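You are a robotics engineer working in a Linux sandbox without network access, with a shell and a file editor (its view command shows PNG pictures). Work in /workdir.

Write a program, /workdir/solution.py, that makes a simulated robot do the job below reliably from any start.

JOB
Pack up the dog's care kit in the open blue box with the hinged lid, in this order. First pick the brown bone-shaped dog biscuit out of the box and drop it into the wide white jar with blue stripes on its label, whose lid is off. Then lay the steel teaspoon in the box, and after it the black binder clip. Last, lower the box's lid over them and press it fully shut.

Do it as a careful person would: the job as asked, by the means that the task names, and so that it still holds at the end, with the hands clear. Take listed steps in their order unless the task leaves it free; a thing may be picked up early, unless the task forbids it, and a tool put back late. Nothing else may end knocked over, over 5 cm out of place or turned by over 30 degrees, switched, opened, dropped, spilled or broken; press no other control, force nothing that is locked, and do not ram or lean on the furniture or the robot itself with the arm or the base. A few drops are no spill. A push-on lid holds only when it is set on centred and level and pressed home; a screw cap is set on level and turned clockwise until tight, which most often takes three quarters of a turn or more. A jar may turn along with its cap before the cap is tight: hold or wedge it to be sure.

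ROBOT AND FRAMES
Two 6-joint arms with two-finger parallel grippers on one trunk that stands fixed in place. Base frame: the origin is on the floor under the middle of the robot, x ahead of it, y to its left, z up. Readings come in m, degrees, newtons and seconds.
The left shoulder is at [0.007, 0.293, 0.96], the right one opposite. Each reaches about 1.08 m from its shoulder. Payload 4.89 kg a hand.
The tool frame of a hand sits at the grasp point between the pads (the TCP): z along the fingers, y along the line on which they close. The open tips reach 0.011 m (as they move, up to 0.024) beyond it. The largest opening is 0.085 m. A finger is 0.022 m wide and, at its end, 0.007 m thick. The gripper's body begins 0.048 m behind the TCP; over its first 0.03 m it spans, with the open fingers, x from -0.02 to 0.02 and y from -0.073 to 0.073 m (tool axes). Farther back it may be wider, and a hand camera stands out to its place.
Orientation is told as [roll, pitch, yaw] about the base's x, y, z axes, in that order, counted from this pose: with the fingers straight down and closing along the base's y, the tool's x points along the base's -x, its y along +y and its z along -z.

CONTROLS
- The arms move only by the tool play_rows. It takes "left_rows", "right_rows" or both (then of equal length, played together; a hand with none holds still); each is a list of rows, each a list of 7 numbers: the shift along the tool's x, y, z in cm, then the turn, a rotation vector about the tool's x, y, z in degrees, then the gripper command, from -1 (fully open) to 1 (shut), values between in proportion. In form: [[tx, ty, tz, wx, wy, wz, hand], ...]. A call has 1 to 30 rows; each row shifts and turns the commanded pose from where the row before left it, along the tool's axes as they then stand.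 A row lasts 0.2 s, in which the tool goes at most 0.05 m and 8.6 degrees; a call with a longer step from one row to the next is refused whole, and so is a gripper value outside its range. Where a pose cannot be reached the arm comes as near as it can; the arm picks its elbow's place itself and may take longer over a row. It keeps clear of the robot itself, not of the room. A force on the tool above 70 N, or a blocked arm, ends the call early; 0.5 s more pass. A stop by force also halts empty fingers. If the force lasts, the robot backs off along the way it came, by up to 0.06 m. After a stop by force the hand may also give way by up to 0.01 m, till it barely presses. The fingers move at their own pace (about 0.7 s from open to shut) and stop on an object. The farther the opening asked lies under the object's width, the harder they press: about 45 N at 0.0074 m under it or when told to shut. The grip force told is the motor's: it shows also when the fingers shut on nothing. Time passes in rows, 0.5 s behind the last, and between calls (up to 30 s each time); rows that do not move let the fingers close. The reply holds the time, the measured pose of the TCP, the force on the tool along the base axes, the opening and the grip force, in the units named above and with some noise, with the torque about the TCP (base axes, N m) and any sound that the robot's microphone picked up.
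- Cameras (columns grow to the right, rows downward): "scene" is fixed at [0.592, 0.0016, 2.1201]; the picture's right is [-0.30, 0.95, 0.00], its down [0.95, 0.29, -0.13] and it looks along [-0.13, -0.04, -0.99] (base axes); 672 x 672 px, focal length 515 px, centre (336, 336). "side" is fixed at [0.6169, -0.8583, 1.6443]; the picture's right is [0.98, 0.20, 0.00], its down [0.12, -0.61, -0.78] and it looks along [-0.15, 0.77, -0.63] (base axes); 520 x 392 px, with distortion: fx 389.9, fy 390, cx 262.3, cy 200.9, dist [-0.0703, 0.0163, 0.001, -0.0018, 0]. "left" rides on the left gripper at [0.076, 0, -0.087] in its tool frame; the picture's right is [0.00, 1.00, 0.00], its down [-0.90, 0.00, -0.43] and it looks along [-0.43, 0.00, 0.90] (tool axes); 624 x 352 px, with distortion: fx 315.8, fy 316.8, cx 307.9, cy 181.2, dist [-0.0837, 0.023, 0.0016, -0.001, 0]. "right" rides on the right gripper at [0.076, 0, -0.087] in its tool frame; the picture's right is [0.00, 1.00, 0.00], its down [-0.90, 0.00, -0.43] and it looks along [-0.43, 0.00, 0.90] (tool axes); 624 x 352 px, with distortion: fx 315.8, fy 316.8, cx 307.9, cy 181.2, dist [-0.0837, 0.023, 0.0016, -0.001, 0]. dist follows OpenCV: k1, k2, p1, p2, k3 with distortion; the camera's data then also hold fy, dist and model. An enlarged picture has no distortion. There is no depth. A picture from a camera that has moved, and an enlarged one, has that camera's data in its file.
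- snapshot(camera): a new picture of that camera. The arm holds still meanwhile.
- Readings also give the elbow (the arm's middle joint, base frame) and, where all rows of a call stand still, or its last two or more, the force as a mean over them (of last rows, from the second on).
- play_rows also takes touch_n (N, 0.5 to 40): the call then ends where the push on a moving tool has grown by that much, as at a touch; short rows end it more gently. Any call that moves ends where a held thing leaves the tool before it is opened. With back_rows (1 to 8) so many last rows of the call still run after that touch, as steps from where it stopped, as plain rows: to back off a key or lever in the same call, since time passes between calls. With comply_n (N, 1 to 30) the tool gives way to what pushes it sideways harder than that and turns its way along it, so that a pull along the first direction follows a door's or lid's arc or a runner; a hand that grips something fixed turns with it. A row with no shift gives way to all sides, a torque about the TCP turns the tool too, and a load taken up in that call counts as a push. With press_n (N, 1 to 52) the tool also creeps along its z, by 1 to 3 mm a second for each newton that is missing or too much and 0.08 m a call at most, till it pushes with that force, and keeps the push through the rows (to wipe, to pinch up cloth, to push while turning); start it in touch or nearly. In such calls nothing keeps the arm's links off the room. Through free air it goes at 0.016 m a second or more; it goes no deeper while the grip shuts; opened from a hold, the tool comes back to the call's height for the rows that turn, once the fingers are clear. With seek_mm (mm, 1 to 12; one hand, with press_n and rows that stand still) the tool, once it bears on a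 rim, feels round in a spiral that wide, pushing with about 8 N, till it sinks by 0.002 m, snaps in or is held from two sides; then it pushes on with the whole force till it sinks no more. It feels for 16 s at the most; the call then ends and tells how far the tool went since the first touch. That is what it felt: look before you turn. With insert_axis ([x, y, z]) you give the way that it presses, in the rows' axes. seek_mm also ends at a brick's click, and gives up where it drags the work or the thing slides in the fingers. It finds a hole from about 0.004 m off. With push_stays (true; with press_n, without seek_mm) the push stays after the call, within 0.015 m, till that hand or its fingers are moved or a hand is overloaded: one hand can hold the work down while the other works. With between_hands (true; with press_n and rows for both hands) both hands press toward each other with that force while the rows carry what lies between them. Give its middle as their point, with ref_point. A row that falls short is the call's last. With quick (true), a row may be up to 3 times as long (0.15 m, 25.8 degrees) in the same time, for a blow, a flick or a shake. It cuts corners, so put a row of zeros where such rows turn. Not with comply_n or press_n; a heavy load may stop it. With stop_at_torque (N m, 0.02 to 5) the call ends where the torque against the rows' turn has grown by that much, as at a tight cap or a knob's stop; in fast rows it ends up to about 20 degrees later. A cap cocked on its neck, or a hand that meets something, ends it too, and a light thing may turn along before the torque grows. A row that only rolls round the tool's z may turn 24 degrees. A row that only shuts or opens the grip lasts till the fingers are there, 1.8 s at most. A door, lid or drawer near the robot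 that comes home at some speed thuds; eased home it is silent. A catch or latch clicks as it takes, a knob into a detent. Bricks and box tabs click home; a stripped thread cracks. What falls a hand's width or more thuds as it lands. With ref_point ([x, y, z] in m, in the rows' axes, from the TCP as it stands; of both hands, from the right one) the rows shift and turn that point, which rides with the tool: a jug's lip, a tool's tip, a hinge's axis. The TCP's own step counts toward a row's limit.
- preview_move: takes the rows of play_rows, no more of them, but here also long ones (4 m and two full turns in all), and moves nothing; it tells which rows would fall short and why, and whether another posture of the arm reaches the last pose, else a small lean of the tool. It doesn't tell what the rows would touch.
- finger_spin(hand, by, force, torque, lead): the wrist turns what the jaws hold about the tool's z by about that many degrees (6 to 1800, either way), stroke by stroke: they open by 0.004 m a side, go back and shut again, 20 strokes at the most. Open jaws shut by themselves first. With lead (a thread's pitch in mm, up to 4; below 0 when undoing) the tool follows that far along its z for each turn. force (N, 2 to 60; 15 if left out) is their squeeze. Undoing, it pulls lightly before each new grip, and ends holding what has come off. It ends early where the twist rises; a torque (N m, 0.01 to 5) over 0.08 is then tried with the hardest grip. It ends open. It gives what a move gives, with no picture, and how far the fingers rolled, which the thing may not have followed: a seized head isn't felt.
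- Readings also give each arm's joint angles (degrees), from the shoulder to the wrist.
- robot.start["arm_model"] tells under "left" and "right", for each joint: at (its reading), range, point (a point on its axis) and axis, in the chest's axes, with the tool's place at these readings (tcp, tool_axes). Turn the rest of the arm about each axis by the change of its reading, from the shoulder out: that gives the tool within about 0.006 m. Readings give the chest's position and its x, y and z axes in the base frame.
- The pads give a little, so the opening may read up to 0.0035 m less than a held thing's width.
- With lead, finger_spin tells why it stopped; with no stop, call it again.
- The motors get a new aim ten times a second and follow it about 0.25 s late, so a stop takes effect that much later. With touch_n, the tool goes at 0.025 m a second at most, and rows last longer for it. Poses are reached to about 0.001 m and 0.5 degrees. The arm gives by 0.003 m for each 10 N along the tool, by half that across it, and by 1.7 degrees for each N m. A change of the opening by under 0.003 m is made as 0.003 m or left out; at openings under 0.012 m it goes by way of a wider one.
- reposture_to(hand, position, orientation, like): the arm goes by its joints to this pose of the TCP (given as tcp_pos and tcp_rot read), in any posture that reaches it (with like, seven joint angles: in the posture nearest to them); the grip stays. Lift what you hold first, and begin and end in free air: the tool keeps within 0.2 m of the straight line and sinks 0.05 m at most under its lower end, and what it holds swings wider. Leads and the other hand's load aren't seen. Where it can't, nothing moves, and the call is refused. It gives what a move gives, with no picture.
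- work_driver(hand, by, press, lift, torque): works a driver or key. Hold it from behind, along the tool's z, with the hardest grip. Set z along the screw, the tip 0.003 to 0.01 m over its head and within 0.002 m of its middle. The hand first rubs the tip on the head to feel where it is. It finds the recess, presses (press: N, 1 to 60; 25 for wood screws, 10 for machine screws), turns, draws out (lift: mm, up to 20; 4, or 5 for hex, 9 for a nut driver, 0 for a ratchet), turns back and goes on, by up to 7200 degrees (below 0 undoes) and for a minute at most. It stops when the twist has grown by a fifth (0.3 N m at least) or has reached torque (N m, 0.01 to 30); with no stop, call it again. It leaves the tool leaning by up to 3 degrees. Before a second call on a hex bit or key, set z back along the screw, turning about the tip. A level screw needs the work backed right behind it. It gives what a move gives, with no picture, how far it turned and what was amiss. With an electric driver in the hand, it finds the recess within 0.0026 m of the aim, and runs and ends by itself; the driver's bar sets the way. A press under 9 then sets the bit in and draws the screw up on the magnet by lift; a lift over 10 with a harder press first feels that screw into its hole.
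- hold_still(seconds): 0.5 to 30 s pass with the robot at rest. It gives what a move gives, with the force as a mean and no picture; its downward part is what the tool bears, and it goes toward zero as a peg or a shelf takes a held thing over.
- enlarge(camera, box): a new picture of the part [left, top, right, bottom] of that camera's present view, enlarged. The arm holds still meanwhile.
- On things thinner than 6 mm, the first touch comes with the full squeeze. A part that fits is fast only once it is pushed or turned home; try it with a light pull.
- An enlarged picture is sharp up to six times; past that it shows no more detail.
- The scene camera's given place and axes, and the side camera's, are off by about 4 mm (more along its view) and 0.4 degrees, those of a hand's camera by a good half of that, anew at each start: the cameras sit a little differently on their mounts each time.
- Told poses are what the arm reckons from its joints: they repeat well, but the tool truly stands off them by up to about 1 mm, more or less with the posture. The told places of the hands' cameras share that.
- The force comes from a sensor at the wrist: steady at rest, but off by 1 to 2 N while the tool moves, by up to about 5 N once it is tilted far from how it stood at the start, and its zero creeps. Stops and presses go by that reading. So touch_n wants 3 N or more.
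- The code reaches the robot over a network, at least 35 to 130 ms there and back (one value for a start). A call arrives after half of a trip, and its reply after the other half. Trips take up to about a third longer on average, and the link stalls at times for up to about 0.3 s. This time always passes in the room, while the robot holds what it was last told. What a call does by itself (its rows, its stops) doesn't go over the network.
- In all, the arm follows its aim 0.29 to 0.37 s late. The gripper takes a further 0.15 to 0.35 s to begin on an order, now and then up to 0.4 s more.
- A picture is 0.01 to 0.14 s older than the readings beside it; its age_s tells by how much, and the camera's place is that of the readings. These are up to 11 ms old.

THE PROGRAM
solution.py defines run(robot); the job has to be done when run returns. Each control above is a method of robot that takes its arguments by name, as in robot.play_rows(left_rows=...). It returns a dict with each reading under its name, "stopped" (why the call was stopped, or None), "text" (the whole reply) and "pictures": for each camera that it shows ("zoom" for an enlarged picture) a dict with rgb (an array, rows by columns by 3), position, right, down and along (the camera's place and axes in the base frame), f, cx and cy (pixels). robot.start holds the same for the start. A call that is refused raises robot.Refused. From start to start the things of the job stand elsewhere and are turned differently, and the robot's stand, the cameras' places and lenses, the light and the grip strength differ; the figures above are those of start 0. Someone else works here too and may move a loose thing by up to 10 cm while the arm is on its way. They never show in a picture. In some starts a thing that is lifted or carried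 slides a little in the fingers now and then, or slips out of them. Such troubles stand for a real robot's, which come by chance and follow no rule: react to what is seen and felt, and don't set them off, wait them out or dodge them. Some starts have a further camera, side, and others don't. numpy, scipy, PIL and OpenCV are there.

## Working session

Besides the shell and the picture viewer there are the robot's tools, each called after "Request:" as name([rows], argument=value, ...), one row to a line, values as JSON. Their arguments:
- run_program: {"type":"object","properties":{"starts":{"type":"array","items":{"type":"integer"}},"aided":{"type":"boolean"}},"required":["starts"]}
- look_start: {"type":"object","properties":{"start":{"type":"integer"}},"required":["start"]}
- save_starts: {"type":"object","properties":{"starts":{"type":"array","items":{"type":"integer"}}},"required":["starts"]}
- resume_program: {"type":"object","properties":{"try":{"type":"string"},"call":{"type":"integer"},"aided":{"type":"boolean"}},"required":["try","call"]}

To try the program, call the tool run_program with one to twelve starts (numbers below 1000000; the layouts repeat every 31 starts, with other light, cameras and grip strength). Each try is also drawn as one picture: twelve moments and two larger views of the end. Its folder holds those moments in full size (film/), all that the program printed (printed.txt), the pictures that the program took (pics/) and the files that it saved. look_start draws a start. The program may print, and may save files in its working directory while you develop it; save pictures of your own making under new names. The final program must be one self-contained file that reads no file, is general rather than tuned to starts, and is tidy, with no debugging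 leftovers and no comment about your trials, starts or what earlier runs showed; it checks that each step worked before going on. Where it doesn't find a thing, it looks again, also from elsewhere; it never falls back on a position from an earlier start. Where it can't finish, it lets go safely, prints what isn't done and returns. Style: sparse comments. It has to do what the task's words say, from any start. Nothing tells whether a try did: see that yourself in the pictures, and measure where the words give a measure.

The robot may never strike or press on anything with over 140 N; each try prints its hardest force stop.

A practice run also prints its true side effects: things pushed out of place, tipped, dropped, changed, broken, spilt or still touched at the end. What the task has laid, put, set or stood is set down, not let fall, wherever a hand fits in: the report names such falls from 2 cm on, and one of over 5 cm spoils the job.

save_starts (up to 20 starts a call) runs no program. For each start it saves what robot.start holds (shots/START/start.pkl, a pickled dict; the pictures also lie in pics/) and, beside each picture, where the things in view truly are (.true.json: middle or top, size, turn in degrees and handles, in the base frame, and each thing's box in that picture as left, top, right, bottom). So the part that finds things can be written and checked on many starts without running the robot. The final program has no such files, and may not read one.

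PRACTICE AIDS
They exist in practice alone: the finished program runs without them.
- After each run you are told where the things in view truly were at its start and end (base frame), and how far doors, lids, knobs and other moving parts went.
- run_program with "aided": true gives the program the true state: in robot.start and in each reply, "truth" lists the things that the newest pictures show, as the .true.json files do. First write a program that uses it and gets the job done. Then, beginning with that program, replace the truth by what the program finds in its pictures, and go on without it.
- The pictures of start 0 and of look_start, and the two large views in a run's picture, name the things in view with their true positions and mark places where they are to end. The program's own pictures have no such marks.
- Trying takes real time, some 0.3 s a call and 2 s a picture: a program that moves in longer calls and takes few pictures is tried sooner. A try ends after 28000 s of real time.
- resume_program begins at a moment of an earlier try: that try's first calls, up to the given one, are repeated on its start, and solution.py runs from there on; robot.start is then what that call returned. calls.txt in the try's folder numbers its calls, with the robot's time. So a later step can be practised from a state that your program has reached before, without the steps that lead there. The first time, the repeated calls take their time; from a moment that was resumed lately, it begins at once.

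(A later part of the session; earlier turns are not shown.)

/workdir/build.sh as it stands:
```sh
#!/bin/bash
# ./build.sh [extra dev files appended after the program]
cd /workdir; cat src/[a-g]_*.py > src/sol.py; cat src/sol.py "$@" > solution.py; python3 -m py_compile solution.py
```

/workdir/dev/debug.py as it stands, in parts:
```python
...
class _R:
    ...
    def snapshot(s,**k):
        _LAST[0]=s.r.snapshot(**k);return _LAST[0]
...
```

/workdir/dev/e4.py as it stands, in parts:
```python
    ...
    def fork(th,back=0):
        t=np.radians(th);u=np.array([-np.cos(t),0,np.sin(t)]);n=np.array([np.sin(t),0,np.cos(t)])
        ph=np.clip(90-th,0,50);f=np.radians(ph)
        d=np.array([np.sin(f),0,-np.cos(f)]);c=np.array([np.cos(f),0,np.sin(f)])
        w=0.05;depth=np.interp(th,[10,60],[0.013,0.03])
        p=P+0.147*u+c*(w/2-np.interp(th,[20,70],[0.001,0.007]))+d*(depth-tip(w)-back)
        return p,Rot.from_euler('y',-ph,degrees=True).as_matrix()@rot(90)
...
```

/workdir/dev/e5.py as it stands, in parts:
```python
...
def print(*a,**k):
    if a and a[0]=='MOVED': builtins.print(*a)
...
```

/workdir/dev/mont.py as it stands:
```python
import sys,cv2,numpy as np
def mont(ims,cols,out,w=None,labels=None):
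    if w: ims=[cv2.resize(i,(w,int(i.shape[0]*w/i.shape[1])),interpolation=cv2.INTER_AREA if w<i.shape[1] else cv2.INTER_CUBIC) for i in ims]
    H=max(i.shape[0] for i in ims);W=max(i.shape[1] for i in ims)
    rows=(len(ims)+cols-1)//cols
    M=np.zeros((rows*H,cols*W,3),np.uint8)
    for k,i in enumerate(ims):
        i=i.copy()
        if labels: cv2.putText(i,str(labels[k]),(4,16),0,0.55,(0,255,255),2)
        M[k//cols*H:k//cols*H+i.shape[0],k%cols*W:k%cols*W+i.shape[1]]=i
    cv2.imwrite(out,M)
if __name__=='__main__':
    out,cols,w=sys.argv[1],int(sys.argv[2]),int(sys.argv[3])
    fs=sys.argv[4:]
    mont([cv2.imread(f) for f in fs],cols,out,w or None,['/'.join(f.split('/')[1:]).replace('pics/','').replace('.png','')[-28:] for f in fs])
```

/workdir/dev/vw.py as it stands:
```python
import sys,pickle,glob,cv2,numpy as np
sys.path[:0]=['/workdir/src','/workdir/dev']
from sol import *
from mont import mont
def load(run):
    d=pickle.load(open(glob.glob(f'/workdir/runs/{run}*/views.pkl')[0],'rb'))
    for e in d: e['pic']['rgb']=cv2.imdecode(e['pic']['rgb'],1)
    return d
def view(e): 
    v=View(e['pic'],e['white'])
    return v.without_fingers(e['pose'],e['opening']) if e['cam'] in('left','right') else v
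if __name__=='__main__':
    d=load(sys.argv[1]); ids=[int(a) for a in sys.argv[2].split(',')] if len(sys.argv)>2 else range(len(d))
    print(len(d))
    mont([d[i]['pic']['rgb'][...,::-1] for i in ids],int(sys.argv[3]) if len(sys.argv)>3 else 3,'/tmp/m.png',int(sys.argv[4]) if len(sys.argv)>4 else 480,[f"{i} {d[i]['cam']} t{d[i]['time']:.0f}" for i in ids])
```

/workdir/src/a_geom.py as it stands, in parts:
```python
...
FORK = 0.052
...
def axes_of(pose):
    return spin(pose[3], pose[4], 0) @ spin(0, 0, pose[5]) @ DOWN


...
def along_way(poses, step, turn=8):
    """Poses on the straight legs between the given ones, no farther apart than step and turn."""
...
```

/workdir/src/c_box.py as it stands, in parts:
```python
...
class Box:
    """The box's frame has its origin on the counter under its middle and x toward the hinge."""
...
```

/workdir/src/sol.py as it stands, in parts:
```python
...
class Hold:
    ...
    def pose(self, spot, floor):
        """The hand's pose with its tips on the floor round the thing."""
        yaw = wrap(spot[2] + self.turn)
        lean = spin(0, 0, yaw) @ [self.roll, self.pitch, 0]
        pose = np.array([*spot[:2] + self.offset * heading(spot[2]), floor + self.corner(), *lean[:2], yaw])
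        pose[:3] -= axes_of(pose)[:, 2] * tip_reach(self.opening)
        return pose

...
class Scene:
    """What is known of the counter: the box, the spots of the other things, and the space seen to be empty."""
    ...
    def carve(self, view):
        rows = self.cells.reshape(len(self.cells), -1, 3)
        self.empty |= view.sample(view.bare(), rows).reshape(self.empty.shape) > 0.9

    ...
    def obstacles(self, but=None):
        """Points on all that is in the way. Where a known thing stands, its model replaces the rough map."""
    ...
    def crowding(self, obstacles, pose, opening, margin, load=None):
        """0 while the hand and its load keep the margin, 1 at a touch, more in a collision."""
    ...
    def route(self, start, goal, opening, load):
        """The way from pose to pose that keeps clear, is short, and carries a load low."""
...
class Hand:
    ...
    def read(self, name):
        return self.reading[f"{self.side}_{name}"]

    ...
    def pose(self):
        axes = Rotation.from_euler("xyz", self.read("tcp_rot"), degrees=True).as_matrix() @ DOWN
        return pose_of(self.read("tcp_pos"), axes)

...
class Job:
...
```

```bash
cd /workdir; L=runs/011_start32/log.txt; grep -n 'slipped' $L | head -2; awk '$1>=95 && $1<=200' $L | grep -vE '^[0-9]+ (route|vantage|plan_)' | cut -c1-150 | head -90
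```

```text
135:125 move RAISED the clip slipped out of the fingers
136:125 pick RAISED the clip slipped out of the fingers
95 grip .0520 > None L [.5736 -.0905 1.0577 -0 0 -0] op .0521 .1000 Fz .4000
95 LOOK 16 left B(0.480 -0.344 0.925 2.0 0) J(0.481 -0.339 0.966 -118.0 0) S(0.555 -0.090 0.926 -91.0 5) C(0.586 0.261 0.923 81.0 0) X(0.570 -0.090 0.
95 LOOK 17 right B(0.480 -0.344 0.925 2.0 0) J(0.481 -0.339 0.966 -118.0 0) S(0.555 -0.090 0.926 -91.0 5) C(0.586 0.261 0.923 81.0 0) X(0.570 -0.090 0
95 fit_box > (Box(0.5699 -0.0899 0.9148 -0.7 103.9),.9412)
95 spot_in v16 spoon [.5739 -.0902] .1200 > (.6946,[.5529 -.0889 -92]) [2s]
95 strays L (spoon) > () [2s]
101 move > False L [.4195 .3488 1.2734 0 -15 0] op .0521 .1000 Fz -.1000
101 LOOK 18 left B(0.480 -0.344 0.925 2.0 0) J(0.481 -0.339 0.966 -118.0 0) S(0.555 -0.090 0.926 -91.0 5) C(0.586 0.261 0.923 81.0 0)
101 spot_in v18 clip [.6300 0] (.2100,.7000) () > (.8451,[.6010 .2610 170]) [3s]
101 LOOK 19 scene B(0.480 -0.344 0.925 2.0 0) J(0.481 -0.339 0.966 -118.0 0) S(0.555 -0.090 0.926 -91.0 5) C(0.586 0.261 0.923 81.0 0)
101 spot_in v19 clip [.6300 0] (.2100,.7000) () > (.8785,[.5980 .2460 171]) [3s]
101 spot_in v19 clip [.6010 .2610 170] .0160 > (.8789,[.5980 .2460 171])
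101 spot_in v18 clip [.5980 .2460 171] .0160 > (.8451,[.6010 .2610 170])
101 search clip L () > [.6010 .2610 170] [6s]
110 move > False L [.6013 .2603 1.0541 0 0 -0] op .0521 0 Fz -.2000
110 LOOK 20 left B(0.480 -0.344 0.925 2.0 0) J(0.481 -0.339 0.966 -118.0 0) S(0.555 -0.090 0.926 -91.0 5) C(0.586 0.261 0.923 81.0 0) X(0.570 -0.090 0
110 spot_in v20 clip [.6010 .2610 170] .1200 > (.8316,[.6000 .2610 171])
112 grip .0490 > None L [.6012 .2603 1.0540 0 0 -0] op .0487 0 Fz .1000
113 move > False L [.5997 .2611 .9815 -0 -0 -9] op .0487 .1000 Fz .9000
113 LOOK 21 left B(0.480 -0.344 0.925 2.0 0) J(0.481 -0.339 0.966 -118.0 0) S(0.555 -0.090 0.926 -91.0 5) C(0.586 0.261 0.923 81.0 0) X(0.570 -0.090 0
113 spot_in v21 clip [.6000 .2610 171] .1200 > (.7865,[.6010 .2610 170])
115 move > False L [.6009 .2609 .9758 -0 0 -10] op .0487 0 Fz .4000
117 move > False L [.6009 .2612 .9548 0 -0 -10] op .0487 .1000 Fz .4000
120 move > True L [.6016 .2611 .9361 0 -0 -10] op .0487 .1000 Fz 1.5000
120 move > False L [.6015 .2612 .9396 0 -0 -10] op .0487 0 Fz -.1000
120 LOOK 22 left B(0.480 -0.344 0.925 2.0 0) J(0.481 -0.339 0.966 -118.0 0) S(0.555 -0.090 0.926 -91.0 5) C(0.586 0.261 0.923 81.0 0) X(0.570 -0.090 0
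120 spot_in v22 clip [.6010 .2610 170] .0120 > (.6274,[.6030 .2600 168])
122 grip 0 > None L [.6015 .2612 .9396 0 -0 -10] op .0319 32 Fz -.1000
125 move RAISED the clip slipped out of the fingers
125 pick RAISED the clip slipped out of the fingers
127 move > False L [.6009 .2613 1.0551 0 0 0] op 0 26 Fz -.7000
128 grip .0520 > None L [.6010 .2613 1.0550 0 0 0] op .0524 .1000 Fz -.7000
128 LOOK 23 left B(0.480 -0.344 0.925 2.0 0) J(0.481 -0.339 0.966 -118.0 0) S(0.555 -0.090 0.926 -91.0 5) C(0.571 0.267 0.923 80.0 0) X(0.570 -0.090 0
128 spot_in v23 clip [.6012 .2611 -190] .1200 > (.8544,[.5852 .2671 170])
130 grip .0490 > None L [.6010 .2613 1.0551 0 0 0] op .0496 0 Fz -.8000
132 move > False L [.5850 .2670 .9809 0 -0 -10] op .0496 .1000 Fz .6000
132 LOOK 24 left B(0.480 -0.344 0.925 2.0 0) J(0.481 -0.339 0.966 -118.0 0) S(0.555 -0.090 0.926 -91.0 5) C(0.571 0.267 0.923 80.0 0) X(0.570 -0.090 0
132 spot_in v24 clip [.5852 .2671 170] .1200 > (.7676,[.5862 .2661 168])
133 move > False L [.5868 .2657 .9765 -0 -0 -12] op .0496 .1000 Fz .8000
135 move > False L [.5862 .2664 .9541 -0 -0 -12] op .0496 0 Fz .6000
138 move > True L [.5861 .2663 .9361 -0 -0 -12] op .0496 .1000 Fz 1.5000
139 move > False L [.5861 .2662 .9390 -0 -0 -12] op .0496 .1000 Fz .5000
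139 LOOK 25 left B(0.480 -0.344 0.925 2.0 0) J(0.481 -0.339 0.966 -118.0 0) S(0.555 -0.090 0.926 -91.0 5) C(0.571 0.267 0.923 80.0 0) X(0.570 -0.090 0
139 spot_in v25 clip [.5862 .2661 168] .0120 > (.5900,[.5872 .2651 166])
141 grip 0 > None L [.5861 .2662 .9391 0 0 -12] op .0319 32 Fz .2000
144 move > False L [.5864 .2665 .9642 0 0 -12] op .0319 32 Fz -.3000
144 pick clip L [.5852 .2671 170] > L Box(0.5699 -0.0899 0.9148 -0.7 103.9)
150 move > False L [.5895 -.1044 1.0020 0 0 -90] op .0319 31 Fz .9000
150 LOOK 26 left B(0.480 -0.344 0.925 2.0 0) J(0.481 -0.339 0.966 -118.0 0) S(0.555 -0.090 0.926 -91.0 5) C(0.589 -0.090 0.984 0.0 1) X(0.570 -0.090 0
150 check_load L v26 > None Hold(off 0.000 t180 op 0.032 p0 r0)
150 LOOK 27 right B(0.480 -0.344 0.925 2.0 0) J(0.481 -0.339 0.966 -118.0 0) S(0.555 -0.090 0.926 -91.0 5) C(0.589 -0.090 0.984 0.0 1) X(0.570 -0.090 
150 fit_box > (Box(0.5740 -0.0911 0.9148 -0.6 103.9),.9372)
151 move > False L [.5920 -.1059 .9965 -0 0 -91] op .0319 32 Fz 1
154 move > False L [.5917 -.1063 .9606 -0 -0 -91] op .0319 32 Fz .7000
156 move > True L [.5916 -.1061 .9461 -0 -0 -91] op .0319 31 Fz 1.7
157 move > False L [.5915 -.1062 .9471 -0 -0 -91] op .0319 33 Fz .8000
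159 grip .0409 > None L [.5916 -.1062 .9472 0 0 -91] op .0409 .1000 Fz .4000
161 move > False L [.5916 -.1060 .9968 0 0 -91] op .0409 .1000 Fz -.5000
161 lay_in_box L > None [2s]
164 move > False L [.5744 -.0915 1.0595 -0 -0 -0] op .0409 .1000 Fz .4000
165 grip .0520 > None L [.5744 -.0915 1.0595 -0 -0 -0] op .0521 0 Fz .4000
165 LOOK 28 left B(0.480 -0.344 0.925 2.0 0) J(0.481 -0.339 0.966 -118.0 0) S(0.555 -0.090 0.926 -91.0 5) C(0.592 -0.092 0.927 -1.0 0) X(0.570 -0.090 
165 LOOK 29 right B(0.480 -0.344 0.925 2.0 0) J(0.481 -0.339 0.966 -118.0 0) S(0.555 -0.090 0.926 -91.0 5) C(0.592 -0.092 0.927 -1.0 0) X(0.570 -0.090
165 fit_box > (Box(0.5700 -0.0901 0.9148 -1.4 103.9),.9406)
165 spot_in v28 spoon [.5740 -.0911] .1200 > (.6770,[.5530 -.0881 -92])
165 spot_in v28 clip [.5740 -.0911] .1200 > (.6937,[.5920 -.1041 94])
165 strays L (spoon,clip) > () [3s]
169 move > False L [.5703 -.0898 1.0583 0 0 0] op .0521 .1000 Fz -.4000
169 LOOK 30 left B(0.480 -0.344 0.925 2.0 0) J(0.481 -0.339 0.966 -118.0 0) S(0.555 -0.090 0.926 -91.0 5) C(0.592 -0.092 0.927 -1.0 0) X(0.570 -0.090 
169 LOOK 31 right B(0.480 -0.344 0.925 2.0 0) J(0.481 -0.339 0.966 -118.0 0) S(0.555 -0.090 0.926 -91.0 5) C(0.592 -0.092 0.927 -1.0 0) X(0.570 -0.090
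169 fit_box > (Box(0.5698 -0.0897 0.9148 -0.3 -7.3),.7438)
169 fit_box > (Box(0.5695 -0.0898 0.9148 -0.4 114.2),.9428)
169 fit_box > (Box(0.5691 -0.0898 0.9148 -0.0 122.5),.9430)
174 move RAISED the hand fell short of its goal
174 lower_lid RAISED the hand fell short of its goal
177 move > False L [.5683 -.0906 1.0592 0 0 -0] op .0521 .8000 Fz .8000
177 LOOK 32 left B(0.479 -0.359 0.925 7.0 0) J(0.480 -0.356 0.966 -113.0 0) S(0.457 -0.189 0.941 -46.0 9) C(0.467 -0.176 0.934 43.0 27) X(0.443 -0.203
177 LOOK 33 right B(0.479 -0.359 0.925 7.0 0) J(0.480 -0.356 0.966 -113.0 0) S(0.457 -0.189 0.941 -46.0 9) C(0.467 -0.176 0.934 43.0 27) X(0.443 -0.20
177 fit_box > (Box(0.4903 -0.1244 0.9148 -17.9 38.3),.6941)
177 fit_box > (Box(0.4493 -0.2066 0.9148 46.8 136.2),.9044)
177 fit_box > (Box(0.4494 -0.2066 0.9148 46.7 136.2),.9044)
181 move > False L [.5826 -.0650 1.1110 -0 -0 -43] op .0521 0 Fz .7000
181 LOOK 34 left B(0.479 -0.359 0.925 7.0 0) J(0.480 -0.356 0.966 -113.0 0) S(0.457 -0.189 0.941 -46.0 9) C(0.467 -0.176 0.934 43.0 27) X(0.443 -0.203
181 LOOK 35 right B(0.479 -0.359 0.925 7.0 0) J(0.480 -0.356 0.966 -113.0 0) S(0.457 -0.189 0.941 -46.0 9) C(0.467 -0.176 0.934 43.0 27) X(0.443 -0.20
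181 fit_box > (Box(0.4446 -0.2073 0.9148 44.4 136.2),.9217)
182 move > False L [.5813 -.0729 1.0965 0 -0 -46] op .0521 .1000 Fz .9000
186 move > False L [.5826 -.0714 1.0509 -0 0 -45] op .0521 .4000 Fz .9000
192 move RAISED the hand fell short of its goal
192 lower_lid RAISED the hand fell short of its goal
195 move > False L [.4451 -.2080 1.0582 -0 -0 0] op .0521 .1000 Fz .9000
```

View /workdir/runs/011_start32/film.png

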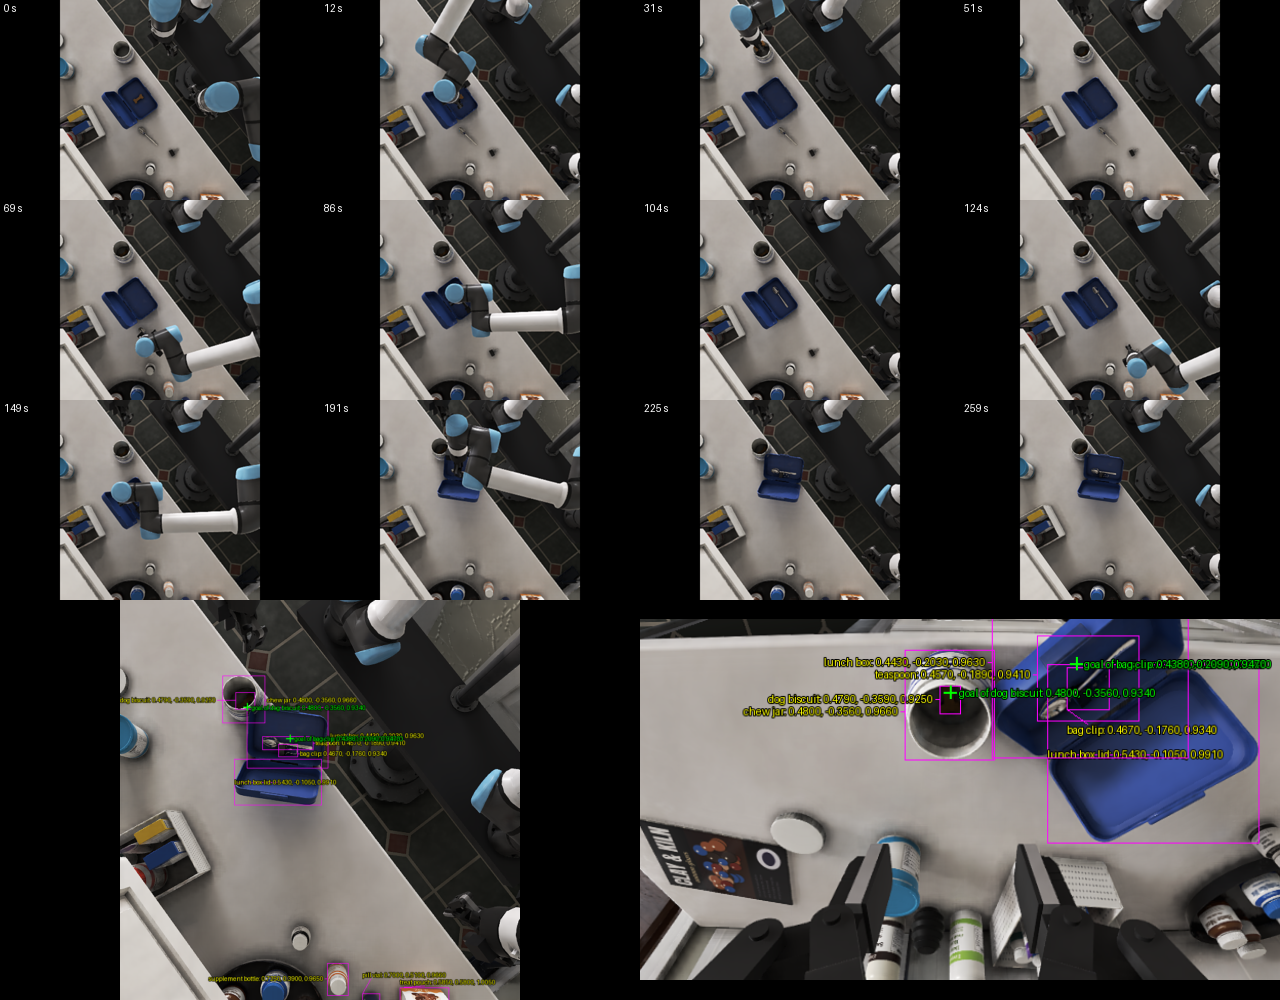

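```bash
cd /workdir; L=runs/011_start32/log.txt; awk '$1>=169 && $1<=177' $L | grep -E 'route' | cut -c1-300; awk '$2>=168 && $2<=180' runs/011_start32/calls.txt; cat > /tmp/t6.py <<'E'
import sys;sys.path.insert(0,'/workdir/dev')
from vw import *
d=load('011')
box=Box(0.5691,-0.0898,0.9148,0,122.5)
sc=Scene(box,[view(d[0]),view(d[1])])
for e in d[2:32]: sc.carve(view(e))
class R: start={}
j=Job(R); j.scene=sc
for a in (122.5,104):
    sc.box.angle=a
    g=j.fork(a,-1,0.06); print(g.round(3)); s=np.array([.5703,-.0898,1.0583,0,0,0])
    w=sc.route(s,g,FORK,None);print(np.round(w,3))
    ob=sc.obstacles(); print(np.round([sc.crowding(ob,p,FORK,0.02) for p in along_way([s]+list(w),0.012)],2))
E
python3 /tmp/t6.py; grep -n 'fork\|def ' dev/e4.py | head -30
```

```text
169 route > ([.5703 -.0898 1.1335 0 0 0],[.5703 -.0898 1.1335 0 0 -45],[.7351 -.0898 1.1335 -0 -0 -90],[.7351 -.0898 1.1335 -0 -0 -90])
174 route > ([.5691 -.0898 1.0588 0 0 0])
177 route > ([.5683 -.0906 1.1792 0 0 -0],[.5816 -.0660 1.1792 0 -0 -43],[.5816 -.0660 1.1113 0 -0 -43])
104 169.1 s play_rows
105 169.1 s snapshot
106 169.3 s snapshot
107 173.8 s play_rows
108 176.8 s play_rows
109 176.9 s snapshot
110 177.1 s snapshot
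[  0.735  -0.09    1.134  -0.     -0.    -90.   ]
[[  0.57   -0.09    1.134   0.      0.      0.   ]
 [  0.735  -0.09    1.134  -0.     -0.    -90.   ]
 [  0.735  -0.09    1.134  -0.     -0.    -90.   ]]
[0.   0.   0.   0.   0.   0.   0.   0.   0.   0.   0.   0.   0.   0.
 0.   0.   0.   0.   0.   0.   0.02]
[  0.692  -0.09    1.152   0.      0.    -90.   ]
[[  0.57   -0.09    1.148   0.      0.      0.   ]
 [  0.692  -0.09    1.148   0.      0.    -90.   ]
 [  0.692  -0.09    1.152   0.      0.    -90.   ]]
[0. 0. 0. 0. 0. 0. 0. 0. 0. 0. 0. 0. 0. 0. 0. 0. 0. 0. 0. 0. 0.]
1:def G(w): return float(np.clip(1-2*w/0.085,-1,1))
2:def tip(w): return 0.011+np.sqrt(0.0575**2-(w/2-0.0057)**2)-0.044
3:def wrap(a,m=180): return (a+m/2)%m-m/2
4:def extra(r): return [l for l in r['text'].split('\n') if not l.startswith(('left_','right_','chest','time','left joints','right joints'))]
5:def run(robot):
8:    def look(c):
14:    def hover(H,name,f,w):
70:    def fork(th,back=0):
77:    R.move(*fork(105,0.06),g=G(0.05));look('right')
78:    R.move(*fork(105),step=0.005,touch_n=4);look('right')
80:        R.play(R.rows([fork(t) for t in np.linspace(*th,11)[1:]]));r=robot.snapshot(camera='side');print(truth(r).get('lunch box lid'),extra(R.last))
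82:    R.move(*fork(7,0.03),step=0.003);print(extra(R.last));look('right');print(T['lunch box lid'])
83:    R.move(*fork(7,0.12))
```

```bash
cd /workdir; python3 - <<'E'
import pickle,numpy as np
s=pickle.load(open('shots/1/start.pkl','rb'))
m=s['arm_model']
for k in ('left','right'):
    a=m[k]
    print(k,type(a))
    for key,val in (a.items() if isinstance(a,dict) else enumerate(a)):
        if isinstance(val,list) and isinstance(val[0],dict):
            for j in val: print('  ',j)
        else: print(key,val)
print({k:v for k,v in s.items() if 'joint' in k or 'chest' in k})
E
cat > /tmp/r1.py <<'E'

def run(robot):
    h=Hand(robot,'left');h.asked=0.052
    class S: pass
    st=robot.start
    if 'left_tcp_pos' not in st: h.reading=robot.hold_still(seconds=0.5)
    way=[np.array(p) for p in ([.5703,-.0898,1.1335,0,0,0],[.5703,-.0898,1.1335,0,0,-45],[.7351,-.0898,1.1335,0,0,-90])]
    w=[h.pose]; w+=along_way(w+way,0.04)
    rows=[[*map(float,100*(b[:3]-a[:3])@axes_of(a)),*map(float,Rotation.from_matrix(axes_of(a).T@axes_of(b)).as_rotvec(degrees=True)),0] for a,b in zip(w,w[1:])]
    r=robot.preview_move(left_rows=rows);print({k:v for k,v in r.items() if k!='pictures'})
    for k in range(0,len(rows),2):
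        h.reading=robot.play_rows(left_rows=rows[k:k+2])
        print(k,w[min(k+2,len(w)-1)].round(3),h.pose.round(3),h.read('joint angles'),h.read('contact_force'),h.reading['stopped'])
        if k>=8: robot.snapshot(camera='side')
    print(h.reading['text'][:600])
E
./build.sh /tmp/r1.py
```

```text
left <class 'dict'>
at [29.28, -3.16, 0.0, 70.77, 67.6, 89.98, 29.25]
range [[-170.0, 170.0], [-95.0, 112.0], [0.0, 0.0], [2.0, 164.0], [-66.0, 273.0], [-170.0, 170.0], [-175.0, 175.0]]
point [[0.06, 0.42, 0.0], [-0.0075, 0.2996, 0.0], [-0.0075, 0.2996, 0.0], [0.0362, 0.4253, 0.4244], [0.3523, 0.2481, 0.5736], [0.2902, 0.1373, 0.5736], [0.3774, 0.0884, 0.4736]]
axis [[0.0, 0.0, -1.0], [0.4891, 0.8722, 0.0], [0.0, 0.0, 0.0], [0.4891, 0.8722, 0.0], [-0.4891, -0.8722, 0.0], [0.8722, -0.4891, -0.0003], [0.0004, 0.0001, 1.0]]
slides [False, False, False, False, False, False, False]
tcp [0.3773, 0.0883, 0.3316]
tool_axes [[-1.0, 0.0005, 0.0004], [0.0005, 1.0, -0.0001], [-0.0004, -0.0001, -1.0]]
right <class 'dict'>
at [19.35, -13.81, 0.0, 77.3, 63.53, 89.9, 19.36]
range [[-170.0, 170.0], [-95.0, 112.0], [0.0, 0.0], [2.0, 164.0], [-66.0, 273.0], [-170.0, 170.0], [-175.0, 175.0]]
point [[0.06, -0.42, 0.0], [0.0143, -0.2898, 0.0], [0.0143, -0.2898, 0.0], [-0.038, -0.447, 0.4127], [0.2929, -0.3308, 0.5877], [0.2508, -0.211, 0.5877], [0.3452, -0.1776, 0.4877]]
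axis [[0.0, 0.0, 1.0], [-0.3313, 0.9435, 0.0], [0.0, 0.0, 0.0], [-0.3313, 0.9435, 0.0], [0.3313, -0.9435, 0.0], [-0.9435, -0.3313, -0.0007], [0.0001, 0.0018, -1.0]]
slides [False, False, False, False, False, False, False]
tcp [0.3452, -0.1774, 0.3457]
tool_axes [[-1.0, 0.0001, -0.0001], [0.0001, 1.0, 0.0018], [0.0001, 0.0018, -1.0]]
{'left_joint angles': [29.3, -3.2, 0.0, 70.8, 67.6, 90.0, 29.3], 'right_joint angles': [19.4, -13.8, 0.0, 77.3, 63.5, 89.9, 19.4], 'chest position': [0.0, -0.0001, 0.9601], 'chest axes': [[1.0, 0.0, 0.0], [0.0, 1.0, 0.0], [0.0, 0.0, 1.0]]}
```

Request:
resume_program(try="011_start32", call=106)

```text
start 32: the program ran to its end; ended at 178 s after 11 calls; force stops 0; side effects: none; picture: runs/012_start32/film.png
truly, at the start (base frame, m): dog biscuit middle [0.57, -0.09, 0.925], turned 0.0 degrees; chew jar middle [0.481, -0.339, 0.966], turned -118.0 degrees; teaspoon middle [0.652, 0.11, 0.922], turned -81.0 degrees; lunch box top [0.57, -0.09, 0.919], turned -90.0 degrees; bag clip middle [0.586, 0.261, 0.923], turned 81.0 degrees; lunch box lid middle [0.682, -0.09, 1.025], turned to 105.0 degrees (shut 0.0, open 105.0); lunch box middle [0.57, -0.09, 0.936], turned -90.0 degrees
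truly, at the end (base frame, m): dog biscuit middle [0.48, -0.344, 0.925], turned 2.0 degrees; chew jar middle [0.481, -0.339, 0.966], turned -118.0 degrees; teaspoon middle [0.555, -0.09, 0.926], turned -91.0 degrees; lunch box top [0.57, -0.09, 0.919], turned -90.0 degrees; bag clip middle [0.592, -0.092, 0.927], turned -1.0 degrees; lunch box lid middle [0.682, -0.09, 1.025], turned to 105.0 degrees (shut 0.0, open 105.0); gauze box middle [0.872, -0.13, 0.989], turned -6.0 degrees; flea tabs box middle [0.861, -0.194, 0.986], turned -7.0 degrees; lunch box middle [0.57, -0.09, 0.936], turned -90.0 degrees; ear wipes jar middle [0.969, -0.123, 0.994], turned -11.0 degrees; paw balm tube middle [0.936, -0.198, 0.989], turned -11.0 degrees; medicine basket middle [0.953, -0.15, 0.97], turned -8.0 degrees; supplement bottle middle [0.996, -0.202, 0.981], turned -4.0 degrees; eye wash bottle middle [1.046, -0.143, 0.989], turned -8.0 degrees; supplement bottle middle [0.74, 0.25, 0.957], turned -20.0 degrees; pill drawer middle [0.653, -0.075, 0.75], slid to 0.0 (shut 0.0, open 0.41)
truly, parts that move: lunch box lid turns from 0 (shut) to 105 (open) degrees: 105 at the start, 105 to 105 on the way, 105 at the end; pill drawer slides from 0 (shut) to 410 (open) mm: 0 at the start, 0 to 0 on the way, 0 at the end; turntable tray turns from 0 (shut) to 360 (open) degrees: 0 at the start, 0 to 0 on the way, 0 at the end
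{'stopped': None, 'text': 'left hand would fall short: row 13, 14 (row 13: joint 3 at its end (1 is at the shoulder); short by 0.009 m and 2.0 degrees; no clear posture reaches the last pose from here; it does with the tool turned by [0.0, -30.0, 0.0] degrees about the base axes)', 'left hand would fall short': 'row 13, 14 (row 13: joint 3 at its end (1 is at the shoulder); short by 0.009 m and 2.0 degrees; no clear posture reaches the last pose from here; it does with the tool turned by [0.0, -30.0, 0.0] degrees about the base axes)'}
0 [ 0.57  -0.09   1.134  0.     0.     0.   ] [ 0.57  -0.089  1.134 -0.4    0.201 -0.099] [34.1, 31.0, 0.0, 51.6, 82.6, 89.6, 34.0] [0.1, -0.1, -0.6] None
2 [  0.57   -0.09    1.134   0.      0.    -15.   ] [  0.57   -0.089   1.134  -0.193   0.053 -15.3  ] [34.2, 31.0, 0.0, 51.5, 82.6, 89.9, 18.9] [-0.1, -0.6, 0.7] None
4 [  0.57   -0.09    1.134   0.      0.    -30.   ] [  0.57   -0.089   1.134  -0.173   0.101 -30.2  ] [34.2, 31.0, 0.0, 51.4, 82.5, 89.8, 4.0] [0.3, -0.4, -0.1] None
6 [  0.57   -0.09    1.134   0.      0.    -45.   ] [  0.57   -0.089   1.134  -0.14    0.142 -45.4  ] [34.2, 31.1, 0.0, 51.3, 82.4, 89.8, -11.3] [0.2, -0.4, 0.3] None
8 [  0.625  -0.09    1.134   0.      0.    -60.   ] [  0.625  -0.089   1.134  -0.186   0.124 -60.2  ] [31.8, 38.7, 0.0, 38.8, 77.5, 89.8, -28.4] [-0.6, -0.2, 0.4] None
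10 [  0.68   -0.09    1.134   0.      0.    -75.   ] [ 6.800e-01 -9.000e-02  1.134e+00 -2.190e-01  4.600e-02 -7.540e+01] [29.8, 50.1, 0.0, 18.4, 68.6, 89.8, -45.6] [-0.1, -0.6, 0.0] None
12 [  0.735  -0.09    1.134   0.      0.    -90.   ] [  0.698  -0.089   1.132  -0.279  -0.148 -80.5  ] [29.0, 59.0, 0.0, 1.1, 60.4, 89.8, -51.5] [0.1, -0.6, 0.0] None
time: 178.0
left_tcp_pos: [0.6985, -0.0888, 1.1324]
left_tcp_rot: [0.1, -0.3, -80.5]
left_contact_force: [0.1, -0.6, 0.0]
left_torque: [0.08, 0.0, 0.02]
left_opening: 0.0428
left_grip_force: 0.0
left_joint angles: [29.0, 59.0, 0.0, 1.1, 60.4, 89.8, -51.5]
left_elbow: [0.3748, 0.2372, 1.179]
left hand out of reach, approached as far as the arm can: row 1 (row 1: joint 3 at its end (1 is at the shoulder); short by 0.009 m and 2.0 degrees)
right_tcp_pos: [0.4205, -0.3499, 1.2698]
right_tcp_rot: [0.1, -15.0, -0.1]
right_contact_force: [1.2, 0.4, -0.6]
right_torque: [-0.07, 0.13, 0.0]
right_opening
```

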